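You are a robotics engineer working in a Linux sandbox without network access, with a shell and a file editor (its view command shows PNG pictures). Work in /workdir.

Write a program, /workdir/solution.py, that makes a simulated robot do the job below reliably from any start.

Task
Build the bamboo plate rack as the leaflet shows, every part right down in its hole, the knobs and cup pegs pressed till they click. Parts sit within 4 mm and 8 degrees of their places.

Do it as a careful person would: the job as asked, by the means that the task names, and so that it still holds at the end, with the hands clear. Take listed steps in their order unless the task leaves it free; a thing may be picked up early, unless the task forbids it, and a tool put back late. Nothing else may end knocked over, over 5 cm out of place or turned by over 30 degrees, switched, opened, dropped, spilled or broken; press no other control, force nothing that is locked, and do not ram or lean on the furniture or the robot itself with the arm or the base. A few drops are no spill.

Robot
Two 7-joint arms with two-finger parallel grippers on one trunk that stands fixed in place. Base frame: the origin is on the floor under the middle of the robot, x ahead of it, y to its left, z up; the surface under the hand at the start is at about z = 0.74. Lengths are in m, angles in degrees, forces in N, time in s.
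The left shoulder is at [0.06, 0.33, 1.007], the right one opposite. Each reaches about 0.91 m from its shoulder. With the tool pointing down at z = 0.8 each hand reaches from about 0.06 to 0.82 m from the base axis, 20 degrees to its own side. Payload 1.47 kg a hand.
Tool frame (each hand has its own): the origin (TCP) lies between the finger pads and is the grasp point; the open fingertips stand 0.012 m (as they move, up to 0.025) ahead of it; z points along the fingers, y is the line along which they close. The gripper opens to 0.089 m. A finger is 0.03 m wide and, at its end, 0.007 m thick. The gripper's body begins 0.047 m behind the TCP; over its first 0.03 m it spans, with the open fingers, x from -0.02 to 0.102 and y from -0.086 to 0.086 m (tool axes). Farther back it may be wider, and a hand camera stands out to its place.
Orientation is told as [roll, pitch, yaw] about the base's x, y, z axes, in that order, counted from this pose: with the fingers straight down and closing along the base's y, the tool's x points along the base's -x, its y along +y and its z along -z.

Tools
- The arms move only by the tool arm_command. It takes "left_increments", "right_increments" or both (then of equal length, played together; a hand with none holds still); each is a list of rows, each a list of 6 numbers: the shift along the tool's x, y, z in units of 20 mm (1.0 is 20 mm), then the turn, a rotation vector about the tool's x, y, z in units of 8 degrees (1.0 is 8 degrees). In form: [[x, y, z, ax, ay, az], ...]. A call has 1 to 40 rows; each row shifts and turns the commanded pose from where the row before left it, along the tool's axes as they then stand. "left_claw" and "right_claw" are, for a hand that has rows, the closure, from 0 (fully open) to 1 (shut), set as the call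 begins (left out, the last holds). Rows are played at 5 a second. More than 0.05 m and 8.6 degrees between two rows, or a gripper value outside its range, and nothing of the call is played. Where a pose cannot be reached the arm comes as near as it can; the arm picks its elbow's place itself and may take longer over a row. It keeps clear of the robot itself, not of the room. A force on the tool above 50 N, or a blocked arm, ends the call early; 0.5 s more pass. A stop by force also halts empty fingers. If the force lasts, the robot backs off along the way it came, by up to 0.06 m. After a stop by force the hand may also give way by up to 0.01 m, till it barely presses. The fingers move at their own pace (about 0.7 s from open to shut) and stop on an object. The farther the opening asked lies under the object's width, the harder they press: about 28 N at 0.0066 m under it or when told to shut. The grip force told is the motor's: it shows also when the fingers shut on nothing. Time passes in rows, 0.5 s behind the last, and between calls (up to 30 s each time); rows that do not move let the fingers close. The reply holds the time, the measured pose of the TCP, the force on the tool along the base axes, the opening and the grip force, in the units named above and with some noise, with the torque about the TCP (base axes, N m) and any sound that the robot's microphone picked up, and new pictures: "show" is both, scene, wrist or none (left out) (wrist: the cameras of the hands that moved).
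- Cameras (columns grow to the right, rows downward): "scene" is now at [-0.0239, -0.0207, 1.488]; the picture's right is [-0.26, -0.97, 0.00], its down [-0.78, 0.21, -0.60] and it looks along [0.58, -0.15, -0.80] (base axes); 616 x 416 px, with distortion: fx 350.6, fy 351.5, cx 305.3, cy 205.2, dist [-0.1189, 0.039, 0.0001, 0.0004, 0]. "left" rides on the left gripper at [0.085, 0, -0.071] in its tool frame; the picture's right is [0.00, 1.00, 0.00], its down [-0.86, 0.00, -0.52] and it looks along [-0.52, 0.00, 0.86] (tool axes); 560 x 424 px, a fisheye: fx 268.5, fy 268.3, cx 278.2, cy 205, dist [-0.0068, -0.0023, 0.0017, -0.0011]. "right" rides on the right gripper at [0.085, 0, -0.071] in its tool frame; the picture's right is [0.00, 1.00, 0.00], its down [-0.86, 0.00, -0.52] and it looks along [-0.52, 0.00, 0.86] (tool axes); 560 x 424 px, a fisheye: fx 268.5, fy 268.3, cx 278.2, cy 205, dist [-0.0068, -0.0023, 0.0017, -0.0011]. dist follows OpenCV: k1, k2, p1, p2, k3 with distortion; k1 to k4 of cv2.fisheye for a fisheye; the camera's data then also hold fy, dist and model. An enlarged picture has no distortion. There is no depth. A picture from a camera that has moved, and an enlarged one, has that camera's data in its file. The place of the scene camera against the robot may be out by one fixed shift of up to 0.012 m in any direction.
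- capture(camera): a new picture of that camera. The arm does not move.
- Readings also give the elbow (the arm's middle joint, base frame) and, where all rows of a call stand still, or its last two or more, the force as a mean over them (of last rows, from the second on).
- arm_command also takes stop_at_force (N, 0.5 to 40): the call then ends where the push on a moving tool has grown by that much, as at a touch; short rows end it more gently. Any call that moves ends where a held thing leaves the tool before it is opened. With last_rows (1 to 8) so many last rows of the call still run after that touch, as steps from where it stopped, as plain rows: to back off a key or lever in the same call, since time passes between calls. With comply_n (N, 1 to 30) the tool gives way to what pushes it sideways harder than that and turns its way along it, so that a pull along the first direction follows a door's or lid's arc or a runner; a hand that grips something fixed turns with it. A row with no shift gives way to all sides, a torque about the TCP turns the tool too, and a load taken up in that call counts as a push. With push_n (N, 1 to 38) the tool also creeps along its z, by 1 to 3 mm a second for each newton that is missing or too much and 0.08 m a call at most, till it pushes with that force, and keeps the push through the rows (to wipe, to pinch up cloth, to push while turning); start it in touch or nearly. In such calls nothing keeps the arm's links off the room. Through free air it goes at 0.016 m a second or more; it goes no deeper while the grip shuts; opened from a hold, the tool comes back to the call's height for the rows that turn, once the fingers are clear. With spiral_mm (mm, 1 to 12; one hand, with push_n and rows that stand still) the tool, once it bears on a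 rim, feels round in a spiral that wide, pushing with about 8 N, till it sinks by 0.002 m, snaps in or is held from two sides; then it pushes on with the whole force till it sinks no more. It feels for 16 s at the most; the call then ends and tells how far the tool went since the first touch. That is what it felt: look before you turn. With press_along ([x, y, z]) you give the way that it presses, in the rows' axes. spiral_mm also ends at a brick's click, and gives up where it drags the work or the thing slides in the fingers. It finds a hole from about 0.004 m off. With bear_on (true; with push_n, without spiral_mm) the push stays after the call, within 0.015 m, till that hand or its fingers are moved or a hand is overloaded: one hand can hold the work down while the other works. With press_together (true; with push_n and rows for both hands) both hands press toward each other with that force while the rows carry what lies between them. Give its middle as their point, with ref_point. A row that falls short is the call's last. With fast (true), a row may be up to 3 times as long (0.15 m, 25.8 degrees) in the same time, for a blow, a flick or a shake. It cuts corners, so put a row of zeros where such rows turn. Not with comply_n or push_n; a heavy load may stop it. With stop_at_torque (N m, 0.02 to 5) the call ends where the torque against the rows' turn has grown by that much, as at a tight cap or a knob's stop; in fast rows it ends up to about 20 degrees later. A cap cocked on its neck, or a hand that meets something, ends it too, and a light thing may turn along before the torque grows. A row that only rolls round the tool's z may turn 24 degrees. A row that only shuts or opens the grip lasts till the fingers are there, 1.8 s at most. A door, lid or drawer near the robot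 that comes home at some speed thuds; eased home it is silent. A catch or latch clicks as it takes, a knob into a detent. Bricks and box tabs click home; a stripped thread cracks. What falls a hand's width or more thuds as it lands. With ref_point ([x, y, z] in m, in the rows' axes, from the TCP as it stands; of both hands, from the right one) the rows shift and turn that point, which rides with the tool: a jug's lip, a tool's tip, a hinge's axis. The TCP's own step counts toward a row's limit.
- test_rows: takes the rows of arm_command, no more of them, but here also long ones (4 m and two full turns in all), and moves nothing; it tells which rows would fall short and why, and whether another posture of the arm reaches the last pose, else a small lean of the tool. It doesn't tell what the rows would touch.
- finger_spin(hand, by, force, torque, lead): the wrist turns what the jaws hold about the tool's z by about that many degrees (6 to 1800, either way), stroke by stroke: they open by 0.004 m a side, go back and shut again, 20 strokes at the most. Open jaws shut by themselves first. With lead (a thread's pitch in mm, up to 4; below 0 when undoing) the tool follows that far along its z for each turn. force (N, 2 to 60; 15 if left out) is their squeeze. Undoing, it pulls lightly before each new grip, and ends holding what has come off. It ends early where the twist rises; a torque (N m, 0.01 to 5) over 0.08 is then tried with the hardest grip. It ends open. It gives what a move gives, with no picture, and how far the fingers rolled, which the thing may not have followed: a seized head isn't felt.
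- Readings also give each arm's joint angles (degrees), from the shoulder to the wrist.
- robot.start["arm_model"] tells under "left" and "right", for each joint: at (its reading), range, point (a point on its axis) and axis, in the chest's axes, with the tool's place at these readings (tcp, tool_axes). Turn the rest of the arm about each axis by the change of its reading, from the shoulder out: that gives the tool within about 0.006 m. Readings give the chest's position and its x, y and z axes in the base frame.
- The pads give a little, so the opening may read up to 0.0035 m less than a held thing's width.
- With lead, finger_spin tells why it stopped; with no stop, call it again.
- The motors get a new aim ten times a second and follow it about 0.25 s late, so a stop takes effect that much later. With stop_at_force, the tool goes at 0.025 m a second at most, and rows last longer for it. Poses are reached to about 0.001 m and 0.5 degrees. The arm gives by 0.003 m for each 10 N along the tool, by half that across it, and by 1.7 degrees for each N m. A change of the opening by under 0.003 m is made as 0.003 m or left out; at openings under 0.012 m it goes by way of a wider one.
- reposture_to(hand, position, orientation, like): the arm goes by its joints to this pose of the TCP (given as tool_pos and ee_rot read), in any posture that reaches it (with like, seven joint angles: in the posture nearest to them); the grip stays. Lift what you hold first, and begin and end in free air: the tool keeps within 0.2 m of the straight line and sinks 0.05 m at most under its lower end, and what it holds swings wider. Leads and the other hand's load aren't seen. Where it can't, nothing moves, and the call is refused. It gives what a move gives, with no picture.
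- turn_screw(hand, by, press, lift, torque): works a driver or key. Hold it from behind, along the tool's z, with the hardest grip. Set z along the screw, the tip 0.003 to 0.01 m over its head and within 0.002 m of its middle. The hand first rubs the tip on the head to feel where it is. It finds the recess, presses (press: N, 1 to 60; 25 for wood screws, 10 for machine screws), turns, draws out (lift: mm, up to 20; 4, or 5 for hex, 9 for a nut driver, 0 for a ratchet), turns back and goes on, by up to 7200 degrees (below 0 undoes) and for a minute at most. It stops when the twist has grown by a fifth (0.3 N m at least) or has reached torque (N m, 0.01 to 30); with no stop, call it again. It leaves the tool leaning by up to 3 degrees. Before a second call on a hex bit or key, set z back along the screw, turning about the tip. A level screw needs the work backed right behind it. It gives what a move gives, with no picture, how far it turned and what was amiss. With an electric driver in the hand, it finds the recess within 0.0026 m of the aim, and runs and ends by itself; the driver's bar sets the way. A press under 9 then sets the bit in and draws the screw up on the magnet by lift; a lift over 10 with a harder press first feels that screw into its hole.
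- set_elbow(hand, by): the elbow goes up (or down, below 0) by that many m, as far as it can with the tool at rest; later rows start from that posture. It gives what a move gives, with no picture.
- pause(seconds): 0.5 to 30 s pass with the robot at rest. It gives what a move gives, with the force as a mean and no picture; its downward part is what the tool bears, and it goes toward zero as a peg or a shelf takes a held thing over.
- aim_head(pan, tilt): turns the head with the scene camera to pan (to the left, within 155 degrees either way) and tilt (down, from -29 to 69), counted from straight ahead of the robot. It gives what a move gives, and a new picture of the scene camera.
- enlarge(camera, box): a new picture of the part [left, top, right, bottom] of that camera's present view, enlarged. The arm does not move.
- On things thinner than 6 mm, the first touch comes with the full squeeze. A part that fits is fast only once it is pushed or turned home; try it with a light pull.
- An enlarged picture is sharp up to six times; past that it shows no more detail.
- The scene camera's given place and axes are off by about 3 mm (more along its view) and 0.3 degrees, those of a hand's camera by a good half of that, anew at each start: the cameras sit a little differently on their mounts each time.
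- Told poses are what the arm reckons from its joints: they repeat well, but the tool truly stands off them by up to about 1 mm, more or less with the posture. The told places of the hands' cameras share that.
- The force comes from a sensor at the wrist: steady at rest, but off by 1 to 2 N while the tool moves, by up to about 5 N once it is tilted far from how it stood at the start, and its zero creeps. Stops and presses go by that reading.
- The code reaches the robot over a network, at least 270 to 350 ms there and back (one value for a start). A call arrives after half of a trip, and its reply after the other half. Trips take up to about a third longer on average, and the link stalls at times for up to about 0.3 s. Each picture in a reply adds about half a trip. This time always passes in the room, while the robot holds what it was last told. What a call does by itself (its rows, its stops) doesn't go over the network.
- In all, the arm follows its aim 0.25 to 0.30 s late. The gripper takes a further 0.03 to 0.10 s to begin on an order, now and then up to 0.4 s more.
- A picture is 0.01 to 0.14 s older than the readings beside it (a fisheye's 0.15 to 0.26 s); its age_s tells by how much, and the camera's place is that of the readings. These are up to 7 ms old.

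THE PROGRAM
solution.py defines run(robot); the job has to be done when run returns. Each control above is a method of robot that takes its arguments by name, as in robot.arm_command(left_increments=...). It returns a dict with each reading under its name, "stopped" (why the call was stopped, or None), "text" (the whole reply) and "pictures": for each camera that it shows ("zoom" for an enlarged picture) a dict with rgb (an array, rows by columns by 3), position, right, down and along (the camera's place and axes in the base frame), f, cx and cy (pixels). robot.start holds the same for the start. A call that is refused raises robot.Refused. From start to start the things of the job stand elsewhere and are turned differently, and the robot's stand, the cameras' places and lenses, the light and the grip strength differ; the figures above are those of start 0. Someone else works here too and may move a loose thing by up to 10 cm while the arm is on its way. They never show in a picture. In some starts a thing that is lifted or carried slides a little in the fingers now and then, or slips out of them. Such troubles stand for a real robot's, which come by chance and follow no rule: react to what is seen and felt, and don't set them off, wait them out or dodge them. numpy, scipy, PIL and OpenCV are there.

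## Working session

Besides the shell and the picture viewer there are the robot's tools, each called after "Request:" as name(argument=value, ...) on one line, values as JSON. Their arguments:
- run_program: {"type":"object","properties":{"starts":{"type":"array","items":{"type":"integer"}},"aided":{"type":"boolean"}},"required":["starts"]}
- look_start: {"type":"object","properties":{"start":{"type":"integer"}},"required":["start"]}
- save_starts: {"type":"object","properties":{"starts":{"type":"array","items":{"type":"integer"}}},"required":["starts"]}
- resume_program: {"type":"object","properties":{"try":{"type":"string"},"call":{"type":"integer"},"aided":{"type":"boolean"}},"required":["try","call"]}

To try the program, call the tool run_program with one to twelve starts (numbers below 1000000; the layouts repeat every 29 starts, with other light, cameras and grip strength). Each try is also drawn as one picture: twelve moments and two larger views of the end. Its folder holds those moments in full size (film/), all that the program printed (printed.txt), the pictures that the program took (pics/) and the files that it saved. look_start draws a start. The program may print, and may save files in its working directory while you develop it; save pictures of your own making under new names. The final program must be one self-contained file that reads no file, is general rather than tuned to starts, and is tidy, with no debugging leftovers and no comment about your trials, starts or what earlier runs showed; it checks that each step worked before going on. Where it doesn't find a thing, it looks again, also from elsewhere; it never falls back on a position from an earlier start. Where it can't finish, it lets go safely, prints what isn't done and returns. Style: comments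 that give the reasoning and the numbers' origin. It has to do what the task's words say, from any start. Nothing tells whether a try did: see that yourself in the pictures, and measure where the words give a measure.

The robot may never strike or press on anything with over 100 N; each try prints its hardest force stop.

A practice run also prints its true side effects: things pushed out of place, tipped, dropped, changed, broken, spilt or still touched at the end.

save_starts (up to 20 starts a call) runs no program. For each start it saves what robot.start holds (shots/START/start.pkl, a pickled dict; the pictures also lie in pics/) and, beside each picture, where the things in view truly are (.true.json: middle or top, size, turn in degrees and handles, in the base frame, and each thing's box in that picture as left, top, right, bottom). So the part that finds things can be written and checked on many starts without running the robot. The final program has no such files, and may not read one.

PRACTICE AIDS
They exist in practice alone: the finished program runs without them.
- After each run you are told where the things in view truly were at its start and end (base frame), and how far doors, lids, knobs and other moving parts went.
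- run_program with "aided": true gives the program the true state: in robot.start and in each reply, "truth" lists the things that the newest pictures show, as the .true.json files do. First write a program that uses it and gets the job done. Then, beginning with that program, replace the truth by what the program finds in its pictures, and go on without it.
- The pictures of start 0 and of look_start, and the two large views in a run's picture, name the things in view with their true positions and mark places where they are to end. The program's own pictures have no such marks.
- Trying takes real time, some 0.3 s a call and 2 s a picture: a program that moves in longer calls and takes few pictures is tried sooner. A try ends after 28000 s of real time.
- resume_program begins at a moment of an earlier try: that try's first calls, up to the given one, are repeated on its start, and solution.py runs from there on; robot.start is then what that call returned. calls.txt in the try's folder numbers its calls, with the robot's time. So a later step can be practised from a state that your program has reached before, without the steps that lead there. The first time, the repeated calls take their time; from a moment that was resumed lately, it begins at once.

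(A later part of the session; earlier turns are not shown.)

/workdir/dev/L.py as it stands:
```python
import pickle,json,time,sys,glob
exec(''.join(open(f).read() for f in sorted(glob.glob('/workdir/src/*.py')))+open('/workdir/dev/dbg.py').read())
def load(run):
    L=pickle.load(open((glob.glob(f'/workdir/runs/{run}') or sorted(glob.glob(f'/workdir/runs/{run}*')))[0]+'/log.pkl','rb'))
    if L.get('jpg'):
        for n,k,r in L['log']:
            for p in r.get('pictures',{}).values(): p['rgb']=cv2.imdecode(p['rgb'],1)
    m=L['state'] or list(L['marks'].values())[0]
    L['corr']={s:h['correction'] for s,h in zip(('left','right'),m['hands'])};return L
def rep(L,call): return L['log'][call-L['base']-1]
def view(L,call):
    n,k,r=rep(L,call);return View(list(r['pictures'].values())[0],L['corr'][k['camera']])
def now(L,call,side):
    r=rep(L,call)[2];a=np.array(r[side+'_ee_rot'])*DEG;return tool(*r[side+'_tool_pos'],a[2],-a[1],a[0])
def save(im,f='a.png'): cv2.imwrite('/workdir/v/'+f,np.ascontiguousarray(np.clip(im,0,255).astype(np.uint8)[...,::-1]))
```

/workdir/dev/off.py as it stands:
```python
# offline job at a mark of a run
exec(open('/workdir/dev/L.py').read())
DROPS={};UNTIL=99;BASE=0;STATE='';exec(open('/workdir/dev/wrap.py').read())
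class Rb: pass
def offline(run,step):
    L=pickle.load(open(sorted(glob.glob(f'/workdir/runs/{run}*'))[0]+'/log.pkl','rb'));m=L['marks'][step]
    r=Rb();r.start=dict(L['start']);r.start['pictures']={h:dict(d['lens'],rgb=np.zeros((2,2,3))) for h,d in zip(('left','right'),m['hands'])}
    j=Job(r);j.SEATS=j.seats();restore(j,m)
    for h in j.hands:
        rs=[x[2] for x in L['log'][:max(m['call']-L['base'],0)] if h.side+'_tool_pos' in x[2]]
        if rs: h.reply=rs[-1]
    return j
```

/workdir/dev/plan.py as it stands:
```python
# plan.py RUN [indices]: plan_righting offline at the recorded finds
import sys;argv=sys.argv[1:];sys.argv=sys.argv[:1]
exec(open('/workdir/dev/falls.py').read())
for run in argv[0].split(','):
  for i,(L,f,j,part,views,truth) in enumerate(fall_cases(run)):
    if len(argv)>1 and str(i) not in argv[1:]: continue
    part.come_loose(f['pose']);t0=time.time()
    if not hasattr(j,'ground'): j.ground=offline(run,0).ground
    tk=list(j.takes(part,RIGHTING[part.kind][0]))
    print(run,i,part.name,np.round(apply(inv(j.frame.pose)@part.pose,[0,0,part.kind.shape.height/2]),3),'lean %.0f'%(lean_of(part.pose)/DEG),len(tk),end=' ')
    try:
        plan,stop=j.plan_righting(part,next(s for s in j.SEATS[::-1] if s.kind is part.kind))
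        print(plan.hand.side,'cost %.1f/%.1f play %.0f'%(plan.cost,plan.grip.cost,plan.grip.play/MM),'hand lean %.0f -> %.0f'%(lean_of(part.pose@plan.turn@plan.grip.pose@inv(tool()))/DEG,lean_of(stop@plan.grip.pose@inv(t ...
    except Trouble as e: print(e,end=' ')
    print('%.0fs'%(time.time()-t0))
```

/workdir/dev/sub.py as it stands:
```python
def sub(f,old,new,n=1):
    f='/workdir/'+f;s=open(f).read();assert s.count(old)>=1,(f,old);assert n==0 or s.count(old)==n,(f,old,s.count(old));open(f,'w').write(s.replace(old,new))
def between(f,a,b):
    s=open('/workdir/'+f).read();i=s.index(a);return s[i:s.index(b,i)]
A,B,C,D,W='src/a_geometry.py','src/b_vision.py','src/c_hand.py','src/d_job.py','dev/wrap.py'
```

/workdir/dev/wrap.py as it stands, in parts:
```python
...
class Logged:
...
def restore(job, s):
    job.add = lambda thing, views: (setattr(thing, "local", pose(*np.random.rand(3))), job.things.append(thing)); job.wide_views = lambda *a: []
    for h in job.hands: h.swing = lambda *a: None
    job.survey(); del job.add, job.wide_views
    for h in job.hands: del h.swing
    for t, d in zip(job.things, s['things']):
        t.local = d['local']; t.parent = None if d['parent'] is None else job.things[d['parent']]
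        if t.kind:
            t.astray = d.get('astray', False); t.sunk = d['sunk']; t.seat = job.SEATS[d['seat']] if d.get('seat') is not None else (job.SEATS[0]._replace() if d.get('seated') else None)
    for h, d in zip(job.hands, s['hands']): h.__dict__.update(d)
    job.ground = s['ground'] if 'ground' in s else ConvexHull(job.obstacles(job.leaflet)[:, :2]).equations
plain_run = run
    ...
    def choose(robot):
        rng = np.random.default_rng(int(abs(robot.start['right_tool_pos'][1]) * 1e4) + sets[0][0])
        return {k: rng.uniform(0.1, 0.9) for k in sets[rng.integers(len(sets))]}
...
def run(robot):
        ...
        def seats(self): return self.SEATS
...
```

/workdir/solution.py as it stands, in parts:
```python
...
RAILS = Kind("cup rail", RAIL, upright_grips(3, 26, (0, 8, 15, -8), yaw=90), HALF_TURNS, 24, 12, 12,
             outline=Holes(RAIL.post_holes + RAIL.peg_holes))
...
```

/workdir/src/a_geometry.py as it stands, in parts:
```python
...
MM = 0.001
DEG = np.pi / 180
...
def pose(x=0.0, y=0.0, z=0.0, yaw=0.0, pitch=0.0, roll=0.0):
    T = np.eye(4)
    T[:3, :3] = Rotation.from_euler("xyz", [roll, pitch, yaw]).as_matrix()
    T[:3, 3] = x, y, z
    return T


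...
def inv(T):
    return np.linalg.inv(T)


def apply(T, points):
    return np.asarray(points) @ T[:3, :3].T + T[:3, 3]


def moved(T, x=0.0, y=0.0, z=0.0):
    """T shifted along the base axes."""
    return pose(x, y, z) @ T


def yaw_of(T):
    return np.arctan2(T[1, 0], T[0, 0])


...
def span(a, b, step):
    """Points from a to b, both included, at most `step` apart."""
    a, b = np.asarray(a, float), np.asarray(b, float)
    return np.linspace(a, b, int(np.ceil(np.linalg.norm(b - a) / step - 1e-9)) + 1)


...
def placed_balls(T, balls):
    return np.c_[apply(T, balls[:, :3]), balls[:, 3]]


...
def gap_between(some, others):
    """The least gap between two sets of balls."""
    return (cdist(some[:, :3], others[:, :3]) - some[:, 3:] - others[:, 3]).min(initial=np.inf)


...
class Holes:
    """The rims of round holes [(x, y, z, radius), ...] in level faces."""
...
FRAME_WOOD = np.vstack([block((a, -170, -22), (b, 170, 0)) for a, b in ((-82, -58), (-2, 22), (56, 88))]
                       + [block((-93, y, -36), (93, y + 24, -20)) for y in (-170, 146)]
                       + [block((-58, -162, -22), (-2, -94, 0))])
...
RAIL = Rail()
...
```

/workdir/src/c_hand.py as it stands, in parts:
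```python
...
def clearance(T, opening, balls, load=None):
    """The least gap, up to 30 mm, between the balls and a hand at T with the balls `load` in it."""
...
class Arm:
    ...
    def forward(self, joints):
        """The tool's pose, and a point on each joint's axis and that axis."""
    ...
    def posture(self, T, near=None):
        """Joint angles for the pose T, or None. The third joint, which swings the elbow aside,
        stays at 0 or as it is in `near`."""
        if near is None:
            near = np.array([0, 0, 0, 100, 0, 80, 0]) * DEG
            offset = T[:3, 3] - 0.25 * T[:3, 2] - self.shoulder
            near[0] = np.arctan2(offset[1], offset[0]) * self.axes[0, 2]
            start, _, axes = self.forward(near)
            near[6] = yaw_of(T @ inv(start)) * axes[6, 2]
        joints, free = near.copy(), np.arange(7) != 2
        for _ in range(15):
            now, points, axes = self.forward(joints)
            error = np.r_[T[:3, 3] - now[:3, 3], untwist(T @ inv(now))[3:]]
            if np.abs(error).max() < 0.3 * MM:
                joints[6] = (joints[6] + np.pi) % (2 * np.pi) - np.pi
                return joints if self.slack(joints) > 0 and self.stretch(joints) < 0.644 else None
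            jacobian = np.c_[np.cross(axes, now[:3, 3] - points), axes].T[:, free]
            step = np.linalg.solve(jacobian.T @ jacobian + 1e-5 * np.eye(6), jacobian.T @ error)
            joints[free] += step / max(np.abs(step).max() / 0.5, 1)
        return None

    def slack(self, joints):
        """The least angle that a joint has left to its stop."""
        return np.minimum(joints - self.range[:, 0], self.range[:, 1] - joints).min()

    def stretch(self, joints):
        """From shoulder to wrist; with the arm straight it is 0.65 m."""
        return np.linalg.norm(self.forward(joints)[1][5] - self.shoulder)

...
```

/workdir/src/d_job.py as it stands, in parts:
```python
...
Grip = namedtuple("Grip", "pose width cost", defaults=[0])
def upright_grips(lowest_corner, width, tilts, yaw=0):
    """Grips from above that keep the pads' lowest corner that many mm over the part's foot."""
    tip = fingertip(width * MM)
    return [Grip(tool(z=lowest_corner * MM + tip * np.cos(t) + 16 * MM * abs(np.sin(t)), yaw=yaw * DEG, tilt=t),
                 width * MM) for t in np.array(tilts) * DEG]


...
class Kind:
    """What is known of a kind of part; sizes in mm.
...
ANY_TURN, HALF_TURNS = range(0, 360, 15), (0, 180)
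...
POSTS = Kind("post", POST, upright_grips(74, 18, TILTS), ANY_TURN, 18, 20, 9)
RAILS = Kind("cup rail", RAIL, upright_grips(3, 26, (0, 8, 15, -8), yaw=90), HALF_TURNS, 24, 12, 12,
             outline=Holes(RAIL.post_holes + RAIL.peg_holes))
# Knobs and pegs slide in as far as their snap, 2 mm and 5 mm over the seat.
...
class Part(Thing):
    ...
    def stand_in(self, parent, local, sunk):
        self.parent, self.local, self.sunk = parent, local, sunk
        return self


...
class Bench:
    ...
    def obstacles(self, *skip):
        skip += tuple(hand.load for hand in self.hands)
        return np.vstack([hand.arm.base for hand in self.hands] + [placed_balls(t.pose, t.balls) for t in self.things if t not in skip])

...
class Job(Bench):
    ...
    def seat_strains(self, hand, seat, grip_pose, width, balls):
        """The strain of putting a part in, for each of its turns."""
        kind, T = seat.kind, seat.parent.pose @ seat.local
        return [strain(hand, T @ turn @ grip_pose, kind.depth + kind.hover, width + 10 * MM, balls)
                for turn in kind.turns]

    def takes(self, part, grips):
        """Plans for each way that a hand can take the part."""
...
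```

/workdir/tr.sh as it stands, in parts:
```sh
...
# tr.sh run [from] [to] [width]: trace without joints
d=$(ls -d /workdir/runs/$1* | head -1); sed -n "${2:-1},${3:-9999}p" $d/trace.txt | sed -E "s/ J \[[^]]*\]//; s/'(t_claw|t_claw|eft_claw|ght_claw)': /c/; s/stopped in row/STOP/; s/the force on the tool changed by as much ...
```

```bash
cd /workdir; cat > dev/cover.py <<'E'
# cover.py WHAT N: move a loose thing by up to 10 cm, offline, and see whether a plan exists
import sys;argv=sys.argv[1:];sys.argv=sys.argv[:1]
exec(open('/workdir/dev/off.py').read())
import os
def layouts():
    out={}
    for d in sorted(glob.glob('/workdir/runs/0*_start*/log.pkl')):
        n=d.split('/')[-2]
        if n[:3] in ('018','019','020'): out[int(n.split('start')[1])]=n
    return out
cache='/workdir/dev/marks.pkl'
if not os.path.exists(cache):
    M={}
    for s,n in layouts().items():
        L=pickle.load(open(f'/workdir/runs/{n}/log.pkl','rb'))
        st={k:v for k,v in L['start'].items() if k!='pictures'}
        reps={k:{side:{a:b for a,b in [x[2] for x in L['log'][:m['call']] if side+'_tool_pos' in x[2]][-1].items() if a!='pictures'} for side in('left','right')} for k,m in L['marks'].items()}
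        M[s]=(st,L['marks'],reps)
    pickle.dump(M,open(cache,'wb'))
M=pickle.load(open(cache,'rb'))
def job_at(s,step):
    st,marks,reps=M[s];m=marks[step];r=Rb();r.start=dict(st);r.start['pictures']={h:dict(d['lens'],rgb=np.zeros((2,2,3))) for h,d in zip(('left','right'),m['hands'])}
    j=Job(r);j.SEATS=j.seats();restore(j,m)
    for h in j.hands: h.reply=reps[step][h.side]
    return j
def ground(j,s):
    j0=job_at(s,0);return ConvexHull(np.vstack([apply(t.pose,t.balls[:,:3])[:,:2] for t in j0.things if t is not j0.leaflet])).equations
def shifted(j,thing,rng,margin=4*MM):
    home=thing.pose
    others=np.vstack([placed_balls(t.pose,FRAME_WOOD if t is j.frame else t.balls) for t in j.things if t is not thing and t.parent is not thing])
    front=job_at(j.s,0).rail.pose[0,3]-0.05
    for _ in range(200):
        a=rng.uniform(0,2*np.pi);d=rng.uniform(0.03,0.1);thing.pose=moved(home,d*np.cos(a),d*np.sin(a))
        own=placed_balls(thing.pose,thing.balls)
        flat=lambda b:np.c_[b[:,:2],0*b[:,0],b[:,3]]
        if gap_between(flat(own),flat(others[others[:,2]-others[:,3]<0.86]))>margin and (own[:,0]-own[:,3]).min()>front and own[:,1].max()<j.frame.pose[1,3]+0.36: return True
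    thing.pose=home
if argv:
    what,N=argv[0],int(argv[1]);rng=np.random.default_rng(1);bad=tot=0
    step,name={'rail':(2,'cup rail'),'knob':(3,'knob'),'pot':(16,'pot'),'posts':(0,'peg stand'),'pegs':(5,'peg stand'),'hoops':(9,'hoop stand')}[what]
    for s in sorted(M):
        if step not in M[s][1]: continue
        for n in range(N):
            j=job_at(s,step);j.s=s;j.ground=ground(j,s)
            thing=[t for t in j.things if t.name==name][n%2*(what=='knob')];home=thing.pose
            if not shifted(j,thing,rng): continue
            if what=='knob':
                o=[t for t in j.things if t.name==name and t is not thing][0];o.seat=j.SEATS[3];o.stand_in(j.rail,j.SEATS[3].local,0)
            t0=time.time();tot+=1
            try: p=j.choose(j.SEATS[step+(what=='knob')]);res=None
            except Trouble as e: res=str(e)
            if res:
                bad+=1;print(s,n,'by',np.round((thing.pose-home)[:2,3]/MM),'in frame',np.round((inv(j.frame.pose)@thing.pose)[:2,3]/MM),'yaw %.0f'%(yaw_of(inv(j.frame.pose)@thing.pose)/DEG),'at',np.round(thing.pose[:2,3],3),'takes',len(list(j.takes(thing,thing.kind.grips))) if thing.kind else '','%.0fs'%(time.time()-t0),flush=True)
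    print(what,'bad',bad,'of',tot)
E
python3 - <<'E'
exec(open('/workdir/dev/sub.py').read())
sub(W,"job.ground = s['ground'] if 'ground' in s else ConvexHull(job.obstacles(job.leaflet)[:, :2]).equations","job.ground = s['ground'] if 'ground' in s else ConvexHull(np.vstack([apply(t.pose, t.balls[:, :3])[:, :2] for t in job.things if t is not job.leaflet])).equations")
E
time python3 dev/cover.py; (timeout 550 python3 dev/cover.py rail 6 > /tmp/c_rail.txt 2>&1 &  timeout 550 python3 dev/cover.py knob 4 > /tmp/c_knob.txt 2>&1; wait); tail -25 /tmp/c_rail.txt /tmp/c_knob.txt
```

```text
real	0m1.582s
user	0m1.319s
sys	0m0.199s
tail: option used in invalid context -- 2
```

```bash
cat /tmp/c_rail.txt /tmp/c_knob.txt | cut -c1-160
```

```text
8 3 by [35.  4.] in frame [-107.  -30.] yaw -2 at [ 0.397 -0.042] takes 0 0s
18 4 by [  8. -33.] in frame [-178.  -39.] yaw 0 at [ 0.334 -0.075] takes 0 0s
rail bad 2 of 72
knob bad 0 of 44
```

```bash
cd /workdir; (timeout 570 python3 dev/cover.py rail 30 > /tmp/c_rail.txt 2>&1; timeout 200 python3 dev/cover.py hoops 5 > /tmp/c_hoops.txt 2>&1 ) & (for w in pot posts pegs; do timeout 180 python3 dev/cover.py $w 6 > /tmp/c_$w.txt 2>&1; done); wait; cat /tmp/c_rail.txt /tmp/c_pot.txt /tmp/c_posts.txt /tmp/c_pegs.txt /tmp/c_hoops.txt | cut -c1-160
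```

```text
3 21 by [45. 52.] in frame [-112.   88.] yaw -0 at [0.445 0.064] takes 0 0s
3 24 by [47. 81.] in frame [-112.  117.] yaw -0 at [0.447 0.093] takes 0 0s
3 25 by [46. 69.] in frame [-113.  105.] yaw -0 at [0.446 0.081] takes 0 0s
7 11 by [45. 56.] in frame [-114.   64.] yaw -1 at [0.485 0.096] takes 0 0s
8 17 by [ 34. -39.] in frame [-112.  -73.] yaw -2 at [ 0.396 -0.085] takes 0 0s
18 3 by [  8. -32.] in frame [-178.  -38.] yaw 0 at [ 0.334 -0.074] takes 0 0s
18 10 by [ 15. -28.] in frame [-171.  -34.] yaw 0 at [ 0.341 -0.07 ] takes 0 0s
18 20 by [ 14. -42.] in frame [-172.  -48.] yaw 0 at [ 0.34  -0.084] takes 0 0s
rail bad 8 of 360
Traceback (most recent call last):
  File "/workdir/dev/cover.py", line 44, in <module>
    j=job_at(s,step);j.s=s;j.ground=ground(j,s)
                                    ~~~~~~^^^^^
  File "/workdir/dev/cover.py", line 27, in ground
    j0=job_at(s,0);return ConvexHull(np.vstack([apply(t.pose,t.balls[:,:3])[:,:2] for t in j0.things if t is not j0.leaflet])).equations
  File "/workdir/dev/cover.py", line 22, in job_at
    st,marks,reps=M[s];m=marks[step];r=Rb();r.start=dict(st);r.start['pictures']={h:dict(d['lens'],rgb=np.zeros((2,2,3))) for h,d in zip(('left','right'),m['han
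                         ~~~~~^^^^^^
KeyError: 0
hoops bad 0 of 50
```

```bash
cd /workdir; sed -i 's/j0=job_at(s,0);return/j0=job_at(s,min(M[s][1]));return/; s/front=job_at(j.s,0)/front=job_at(j.s,min(M[j.s][1]))/; s/if step not in M\[s\]\[1\]: continue/if step not in M[s][1] or 0 not in M[s][1]: continue/' dev/cover.py; python3 - <<'E'
import sys;sys.argv=['x']
exec(open('/workdir/dev/cover.py').read())
j=job_at(18,2);j.rail.pose=moved(j.rail.pose,0.012,-0.035)
print([(t.name,np.round(t.pose[:2,3],3)) for t in j.things if t.parent is None])
for t in j.things:
  if t is not j.rail:
    T=j.rail.pose@RAILS.grips[0].pose;print(t.name,round(clearance(T,0.044,placed_balls(t.pose,t.balls)),4),end='; ')
E
(for w in pot posts ; do timeout 280 python3 dev/cover.py $w 12 > /tmp/c_$w.txt 2>&1; done)& timeout 500 python3 dev/cover.py pegs 8 > /tmp/c_pegs.txt 2>&1; wait; cat /tmp/c_pot.txt /tmp/c_posts.txt /tmp/c_pegs.txt | cut -c1-160
```

```text
[('frame', array([ 0.511, -0.033])), ('leaflet', array([ 0.628, -0.086])), ('cup rail', array([ 0.338, -0.077])), ('hoop stand', array([0.416, 0.288])), ('peg stand', array([ 0.484, -0.282])), ('knob', array([ 0.372, -0.082])), ('knob', array([ 0.338, -0.332])), ('pot', array([ 0.59, -0.41]))]
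frame 0.03; leaflet 0.03; hoop stand 0.03; hoop 0.03; hoop 0.03; hoop 0.03; hoop 0.03; hoop 0.03; hoop 0.03; hoop 0.03; peg stand 0.03; post 0.03; post 0.03; cup peg 0.03; cup peg 0.03; cup peg 0.03; cup peg 0.03; knob -0.0086; knob 0.03; pot 0.03; pegs bad 0 of 88
```

```bash
cd /workdir; python3 - <<'E'
exec(open('/workdir/dev/sub.py').read())
sub(D,'''RAILS = Kind("cup rail", RAIL, upright_grips(3, 26, (0, 8, 15, -8), yaw=90), HALF_TURNS, 24, 12, 12,
             outline=Holes(RAIL.post_holes + RAIL.peg_holes))''','''# The rail is taken by its middle, or beside that if something is in the way there.
RAIL_GRIPS = [Grip(pose(y=y * MM) @ grip.pose, grip.width, 3 * bool(y))
              for grip in upright_grips(3, 26, (0, 8, 15, -8), yaw=90) for y in (0, 40, -40)]
RAILS = Kind("cup rail", RAIL, RAIL_GRIPS, HALF_TURNS, 24, 12, 12, outline=Holes(RAIL.post_holes + RAIL.peg_holes))''')
E
cat /tmp/c_pot.txt /tmp/c_posts.txt; python3 - <<'E'
import sys;sys.argv=['x']
exec(open('/workdir/dev/cover.py').read())
for step in (0,2,3,5,9,16):
    j=job_at(5,step);t0=time.time();p=j.choose(j.SEATS[step]);print(step,p.hand.side,round(p.cost,2),p.opening,'%.1fs'%(time.time()-t0))
import cProfile,pstats
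j=job_at(5,16);cProfile.run('j.choose(j.SEATS[16])','/tmp/p');pstats.Stats('/tmp/p').sort_stats('cumtime').print_stats(12)
E
```

```text
0 right -0.2 0.036000000000000004 4.4s
2 right -0.01 0.044000000000000004 1.0s
3 right 0.29 0.042 5.2s
5 right 0.99 0.032 5.7s
9 left -0.09 0.026000000000000002 0.9s
16 right -0.24 0.068 4.0s
Fri Dec 25 22:22:53 2026    /tmp/p

         4796521 function calls (4753497 primitive calls) in 5.294 seconds

   Ordered by: cumulative time
   List reduced from 162 to 12 due to restriction <12>

   ncalls  tottime  percall  cumtime  percall filename:lineno(function)
        1    0.000    0.000    5.294    5.294 {built-in method builtins.exec}
        1    0.000    0.000    5.294    5.294 <string>:1(<module>)
        1    0.000    0.000    5.294    5.294 <string>:1488(choose)
 30101/17    0.012    0.000    5.276    0.310 {built-in method builtins.sorted}
      208    0.000    0.000    5.276    0.025 <string>:1494(<genexpr>)
      208    0.001    0.000    5.276    0.025 <string>:1479(plans)
     1080    0.016    0.000    5.204    0.005 <string>:1366(strain)
      208    0.005    0.000    4.641    0.022 <string>:1455(takes)
15859/2985    0.004    0.000    4.628    0.002 {built-in method builtins.min}
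     1296    0.001    0.000    4.619    0.004 <string>:1466(<genexpr>)
     1622    0.208    0.000    3.522    0.002 <string>:780(posture)
    14077    1.047    0.000    1.498    0.000 <string>:768(forward)
```

```bash
cd /workdir; (timeout 1500 python3 dev/cover.py pot 10 > /tmp/c_pot.txt 2>&1; timeout 1500 python3 dev/cover.py posts 5 > /tmp/c_posts.txt 2>&1) > /dev/null 2>&1 & 
cd /workdir; n=$(grep -n "righting" runs/030_start15/trace.txt | head -1 | cut -d: -f1); sed -n "$((n-2)),$((n+16))p" runs/030_start15/trace.txt | grep -v -E "enlarge|capture" | sed -E "s/'(t_claw|t_claw|eft_claw|ght_claw)': /c/; s/\{|\}|'//g; s/, /,/g" | cut -c1-330; echo; sed -n 457,467p runs/030_start9/trace.txt | sed -E "s/.* n=/n=/; s/F \[.* J/J/; s/, /,/g" | cut -c1-150
```

```text
   fallen 18 [0.6158,-0.128,0.7495] lean 90 c[78,80,80] s0.90
   truth [(rack post,[0.616,-0.128,0.749],90)]
   righting right cost 3.6 lean at take 20 stop [0.394 0.074 0.75 ] 90
80 t=172.1 r n=0 [0.5215,-0.1288,0.9315] [-8.5,-8.1,110.1] F [0.2,0.1,0.2] w 0.0888 0.0  J [14.0,2.8,6.9,122.4,10.4,46.6,84.7] 
81 t=174.2 r n=0 [0.6216,-0.1222,0.844] [0.1,-19.7,45.9] F [0.1,-0.1,0.4] w 0.0888 0.2  J [19.6,23.3,-0.8,113.6,20.7,26.9,135.9] 
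82 t=176.0 r n=4 [0.6212,-0.1225,0.805] [0.0,-19.7,46.1] F [0.3,0.1,0.3] w 0.0228 0.1 c0.74 J [18.7,27.8,0.7,114.1,23.0,22.0,133.0] 
83 t=177.1 r n=1 [0.6216,-0.1222,0.7974] [0.1,-19.7,46.1] F [0.2,0.1,0.4] w 0.0228 0.0 c0.74 J [18.5,28.8,1.1,114.0,23.5,21.1,132.5] 
84 t=180.8 r n=13 [0.6218,-0.1214,0.772] [0.1,-19.7,46.1] F [0.1,0.1,0.3] w 0.0228 0.1 at_force: 3,c0.74 J [17.8,32.2,2.2,113.6,24.9,18.2,130.9] 
85 t=182.4 r n=3 [0.6219,-0.1214,0.7719] [0.0,-19.7,46.1] F [0.2,-0.1,0.4] w 0.0175 27.9 c1.0 J [17.9,32.2,2.2,113.6,24.8,18.2,130.9] 
86 t=183.9 r n=3 [0.6213,-0.1221,0.787] [0.1,-19.7,46.1] F [0.1,0.1,-0.2] w 0.0175 27.6 c1.0 J [18.4,30.1,1.3,113.9,24.2,20.0,131.7] 
87 t=185.4 r n=2 [0.6213,-0.1221,0.8461] [0.1,-19.6,46.1] F [0.2,0.2,0.1] w 0.0175 28.4 c1.0 J [20.6,23.2,-1.8,113.4,21.1,27.4,135.5] 
88 t=187.9 r n=0 [0.4025,0.1492,0.8456] [-0.2,-20.0,83.6] F [0.1,0.2,0.1] w 0.0175 27.9  J [52.7,21.8,0.1,115.6,22.2,27.0,130.8] 
89 t=190.4 r n=4 [0.4028,0.1497,0.7974] [-0.2,-20.0,83.6] F [0.1,0.4,0.2] w 0.0175 27.5 c1.0 J [51.4,27.6,2.2,115.9,25.2,20.9,127.3] 
90 t=194.5 r n=18 [0.4025,0.1492,0.7719] [-0.2,-20.0,83.6] F [0.1,0.3,1.0] w 0.0175 28.1 at_force: 3,c1.0 J [50.5,30.9,3.6,115.7,26.8,17.8,125.3] stopped in row 16 (right hand): 
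91 t=196.3 r n=3 [0.4025,0.1492,0.7719] [-0.2,-20.0,83.6] F [-0.1,0.2,0.5] w 0.0276 0.1 c0.68 J [50.5,30.9,3.6,115.7,26.8,17.8,125.3] 
92 t=198.8 r n=8 [0.4006,0.1405,0.8248] [-0.2,-20.0,83.6] F [0.1,0.3,0.5] w 0.0276 0.0 c0.68 J [51.9,22.9,1.0,117.8,24.2,23.8,128.3] 
93 t=205.3 r n=0 [0.3599,-0.4401,1.0798] [0.0,-0.3,-50.0] F [0.3,0.0,0.3] w 0.0276 0.1  J [-21.2,-31.1,0.9,127.1,0.3,83.7,-150.5] 
94 t=206.8 r n=3 [0.3601,-0.4401,1.0799] [0.0,-0.3,-50.0] F [0.2,0.0,0.3] w 0.0276 0.1 c0.68 J [-21.2,-31.1,0.9,127.1,0.3,83.7,-150.5] 
95 t=209.0 l n=0 [0.3652,0.1588,1.0201] [0.1,0.0,0.7] F [-0.3,0.5,0.1] w 0.0888 0.1  J [29.5,-24.9,-0.2,132.3,-0.2,72.7,-149.9] 

n=13 [0.3622,-0.0656,0.8002] [-2.1,-6.0,-8.5] J [51.5,16.9,1.8,127.5,-6.6,29.9,-129.9] stopped in row 13 (left hand): 
n=3 [0.3622,-0.0656,0.8002] [-2.1,-6.0,-8.5] J [51.5,16.9,1.8,127.5,-6.6,30.0,-129.9] 
n=3 [0.3616,-0.065,0.8152] [-2.1,-6.0,-8.5] J [51.2,15.0,2.1,127.3,-6.2,32.1,-130.3] 
n=4 [0.3621,-0.0652,0.9111] [-2.3,-6.2,-8.5] J [49.9,4.8,3.8,122.5,-4.2,46.8,-132.2] 
n=40 [0.2784,-0.0324,0.869] [27.5,-25.9,167.1] J [43.5,5.2,-1.0,132.1,43.8,59.2,7.3] 
n=34 [0.2904,-0.0627,0.9109] [-70.1,-0.2,-26.1] J [36.9,5.7,-4.0,140.3,84.3,70.2,126.0] 
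n=4 [0.2898,-0.0631,0.8606] [-70.1,-0.2,-26.2] J [43.2,14.3,-10.4,139.2,88.2,71.4,118.2] 
n=18 [0.2899,-0.0637,0.8352] [-70.1,-0.3,-26.1] J [42.6,19.0,-9.7,138.0,89.8,71.7,114.5] stopped in row 16 (left hand): 
n=12 [0.2852,-0.0768,0.8449] [-20.3,0.1,-25.9] J [134.7,43.6,-87.5,131.5,74.8,65.7,158.6] 
      miss [-1.60 -2.66 -3.59 | 0.30 0.04 -0.19]
n=7 [0.2842,-0.0751,0.8706] [-20.0,0.0,-25.9] J [138.0,43.3,-92.7,130.9,71.5,68.2,161.0] 
```

```bash
cd /workdir; n=$(grep -n "righting" runs/030_start15/trace.txt | sed -n 2p | cut -d: -f1); sed -n "$((n-2)),$((n+14))p" runs/030_start15/trace.txt | grep -v -E "enlarge|capture" | sed -E "s/'(t_claw|t_claw|eft_claw|ght_claw)': /c/; s/\{|\}|'//g; s/, /,/g; s/F \[[^]]*\]//" | cut -c1-400; python3 - <<'E'
import sys;sys.argv=['x']
exec(open('/workdir/dev/off.py').read())
j=offline('030_start9',10);L=load('030_start9');h=j.left;h.reply=rep(L,372)[2];h.aim=h.now
print(np.round(h.arm.range/DEG))
for z in span(0,0.28,0.04):
    q=h.arm.posture(moved(h.aim,z=z),h.joints);print(round(z,2),None if q is None else np.round(q/DEG), None if (q:=h.arm.posture(moved(h.aim,z=z))) is None else np.round(q/DEG))
held=L['held'][372-1][0][1];seat=j.SEATS[10]
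print(j.seat_strains(h,seat,inv(held),0.008,j.obstacles(seat.parent)))
E
```

```text
   fallen 0 [0.4001,0.1405,0.7497] lean 90 c[84,83,83] s1.00
   truth [(rack post,[0.4,0.141,0.749],90)]
   righting left cost 1.6 lean at take 20 stop [ 0.388 -0.16   0.74 ] 0
104 t=236.3 l n=0 [0.4033,0.1688,0.8206] [0.0,20.0,83.6]  w 0.0888 0.0  J [21.8,-2.8,-3.6,149.0,35.6,34.8,-108.0] 
105 t=237.9 l n=3 [0.4029,0.1688,0.8012] [0.2,20.0,83.6]  w 0.0355 0.1 c0.59 J [22.2,0.7,-3.4,149.0,39.1,32.2,-111.3] 
106 t=239.1 l n=1 [0.4031,0.1687,0.793] [0.2,20.0,83.6]  w 0.0355 0.0 c0.59 J [22.2,2.2,-3.1,148.9,40.7,31.1,-113.0] 
107 t=242.5 l n=13 [0.4035,0.1688,0.7682] [0.2,20.0,83.6]  w 0.0355 0.1 at_force: 3,c0.59 J [22.1,7.0,-2.0,148.2,46.3,27.8,-118.3] 
108 t=244.4 l n=3 [0.4038,0.1689,0.7687] [0.1,20.0,83.6]  w 0.018 28.2 c1.0 J [22.1,6.9,-2.0,148.3,46.4,27.8,-118.4] 
109 t=245.9 l n=3 [0.4032,0.1695,0.7829] [0.2,20.0,83.7]  w 0.018 28.4 c1.0 J [22.1,4.2,-2.7,148.7,42.9,29.7,-115.1] 
110 t=248.8 l n=4 [0.4024,0.1696,0.902] [0.2,20.0,83.6]  w 0.018 27.8 c1.0 J [19.3,-14.4,-3.3,145.4,25.5,48.6,-97.3] 
      miss [-1.15 0.87 -0.32 | -0.25 0.04 0.13]
111 t=250.8 l n=0 [0.3523,0.0313,0.8772] [17.6,-18.7,48.3]  w 0.018 28.2  J [50.2,12.8,3.0,115.7,-15.1,73.8,-68.5] 
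112 t=260.1 l n=40 [0.3866,-0.0517,0.881] [18.5,-41.4,35.2]  w 0.018 27.8 c1.0 J [62.3,31.8,3.5,92.9,-35.6,87.6,-59.8] 
113 t=269.9 l n=40 [0.3794,-0.1563,0.8978] [5.8,-66.7,34.9]  w 0.018 28.2 c1.0 J [55.0,58.2,41.4,68.8,-81.6,118.1,-45.9] 
114 t=271.8 l n=6 [0.3795,-0.1562,0.8976] [5.8,-66.7,34.8]  w 0.018 28.3 c1.0 J [54.9,58.2,41.3,68.9,-81.5,118.0,-45.9] left hand out of reach,approached as far as the arm can: row 5 (row 5: the arm would meet the other arm; short by 0.003 m and 1.0 degrees)
!!!! TROUBLE the left arm cant reach its goal
[[-175.  175.]
 [-116.  118.]
 [-175.  175.]
 [  -3.  181.]
 [-175.  175.]
 [ -95.  178.]
 [-175.  175.]]
0.0 [138.  43. -93. 131.  71.  68. 161.] [  56.    1.    0.  136.   30.   36. -174.]
0.04 None [  55.   -3.    0.  134.   26.   42. -169.]
0.08 None [  54.   -6.    0.  131.   24.   49. -166.]
0.12 None [  54.   -9.    0.  126.   22.   55. -164.]
0.16 None [  53.  -11.    0.  122.   20.   61. -161.]
0.2 None [  53.  -11.    0.  116.   19.   67. -159.]
0.24 None [  53.  -11.    0.  109.   19.   73. -157.]
0.28 None [  52.  -10.    0.  102.   18.   80. -156.]
[np.float64(0.6900712835312731), np.float64(3.8949966363522526)]
```

```bash
cd /workdir; python3 - <<'E'
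exec(open('/workdir/dev/sub.py').read())
sub(C,between(C,'''        """Joint angles for the pose T, or None.''','''        for _ in range(15):'''),'''        """Joint angles for the pose T, or None: those reached from the posture `near`, or else those
        with the third joint, which swings the elbow aside, at 0."""
        free = (np.arange(7) != 2) | (near is not None)
        if near is None:
            near = np.array([0, 0, 0, 100, 0, 80, 0]) * DEG
            offset = T[:3, 3] - 0.25 * T[:3, 2] - self.shoulder
            near[0] = np.arctan2(offset[1], offset[0]) * self.axes[0, 2]
            start, _, axes = self.forward(near)
            near[6] = yaw_of(T @ inv(start)) * axes[6, 2]
        joints = near.copy()
''')
sub(C,'''                return joints if self.slack(joints) > 0 and self.stretch(joints) < 0.644 else None
''','''                apart = np.linalg.norm(points[5] - self.shoulder * [1, -1, 1]) > 0.35     # from the other arm
                return joints if apart and self.slack(joints) > 0 and self.stretch(joints) < 0.644 else None
''')
sub(C,"1e-5 * np.eye(6)","1e-5 * np.eye(free.sum())")
E
sed -i 's/play %.0f/open %.0f/; s/plan.grip.play/plan.opening/' dev/plan.py; timeout 560 python3 dev/plan.py 030_start1,030_start2,030_start9 2>&1 | cut -c1-190; cat /tmp/c_pot.txt /tmp/c_posts.txt
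```

```text
030_start1 0 knob [-0.039 -0.118 -0.001] lean 90 0 no hand reaches the fallen knob 5s
030_start1 1 knob [-0.043 -0.124  0.   ] lean 90 0 no hand reaches the fallen knob 5s
030_start1 2 knob [-0.052 -0.756 -0.027] lean 89 29 right cost 0.8/1.0 open 42 hand lean 34 -> 25 [ 0.316 -0.075  0.742] 30 1s
030_start1 3 knob [-0.171 -0.629 -0.004] lean 91 116 right cost -0.5/1.0 open 42 hand lean 1 -> 0 [ 0.318 -0.064  0.752] 90 12s
030_start1 4 knob [-0.05  -0.757 -0.025] lean 86 38 right cost -0.4/1.0 open 42 hand lean 4 -> 60 [ 0.316 -0.075  0.742] 30 2s
030_start1 5 cup peg [-0.033 -0.052 -0.018] lean 88 48 right cost 7.3/0.0 open 19 hand lean 36 -> 55 [ 0.316 -0.075  0.74 ] 0 7s
030_start1 6 cup peg [-0.159 -0.05   0.002] lean 0 0 no hand reaches the fallen cup peg 4s
030_start1 7 hoop [ 0.006  0.182 -0.006] lean 90 0 no hand reaches the fallen hoop 0s
030_start1 8 hoop [-0.16  -0.05  -0.032] lean 90 40 right cost -0.1/0.0 open 26 hand lean 0 -> 90 [ 0.349 -0.324  0.74 ] 0 2s
030_start1 9 hoop [ 0.046  0.207 -0.004] lean 81 0 no hand reaches the fallen hoop 0s
030_start1 10 hoop [-0.16  -0.125 -0.031] lean 90 38 right cost -0.5/0.0 open 26 hand lean 0 -> 90 [ 0.348 -0.323  0.739] 0 2s
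030_start1 11 pot [-0.066 -0.196 -0.011] lean 89 0 no hand reaches the fallen pot 4s
030_start1 12 pot [-0.066 -0.196 -0.009] lean 89 0 no hand reaches the fallen pot 4s
030_start1 13 pot [-0.066 -0.196 -0.01 ] lean 90 0 no hand reaches the fallen pot 4s
030_start1 14 pot [-0.067 -0.195 -0.006] lean 86 0 no hand reaches the fallen pot 4s
030_start2 0 post [ 0.025 -0.263  0.052] lean 0 0 no hand reaches the fallen post 1s
030_start2 1 cup rail [-0.146  0.03  -0.022] lean 90 66 right cost -0.4/0.0 open 34 hand lean 0 -> 45 [ 0.387 -0.071  0.746] 45 2s
030_start2 2 cup rail [-0.162  0.049 -0.028] lean 0 0 no hand reaches the fallen cup rail 2s
030_start2 3 knob [-0.09  -0.187 -0.025] lean 0 0 no hand reaches the fallen knob 4s
030_start2 4 cup peg [ 0.062 -0.072  0.008] lean 90 0 no hand reaches the fallen cup peg 4s
030_start2 5 cup peg [-0.153  0.04  -0.026] lean 88 341 right cost 0.2/0.0 open 32 hand lean 18 -> 70 [ 0.387 -0.171  0.74 ] 0 9s
030_start2 6 cup peg [-0.159  0.122  0.003] lean 0 0 no hand reaches the fallen cup peg 4s
030_start9 0 knob [ 0.087 -0.23  -0.016] lean 2 0 no hand reaches the fallen knob 4s
030_start9 1 knob [ 0.087 -0.23  -0.017] lean 2 0 no hand reaches the fallen knob 4s
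030_start9 2 knob [ 0.087 -0.23  -0.017] lean 2 0 no hand reaches the fallen knob 4s
030_start9 3 knob [ 0.087 -0.23  -0.016] lean 1 0 no hand reaches the fallen knob 4s
030_start9 4 cup peg [-0.073 -0.236  0.021] lean 0 0 no hand reaches the fallen cup peg 4s
030_start9 5 hoop [-0.064 -0.023 -0.012] lean 68 0 no hand reaches the fallen hoop 1s
030_start9 6 hoop [ 0.007  0.125 -0.008] lean 74 0 no hand reaches the fallen hoop 1s
030_start9 7 hoop [-0.16  -0.002 -0.029] lean 91 38 right cost 0.8/2.0 open 26 hand lean 21 -> 70 [ 0.3   -0.163  0.74 ] 0 2s
030_start9 8 hoop [-0.162 -0.007 -0.029] lean 90 34 right cost 0.3/2.0 open 26 hand lean 21 -> 70 [ 0.3   -0.163  0.74 ] 0 2s
030_start9 9 pot [-0.073 -0.397  0.006] lean 0 0 no hand reaches the fallen pot 0s
```

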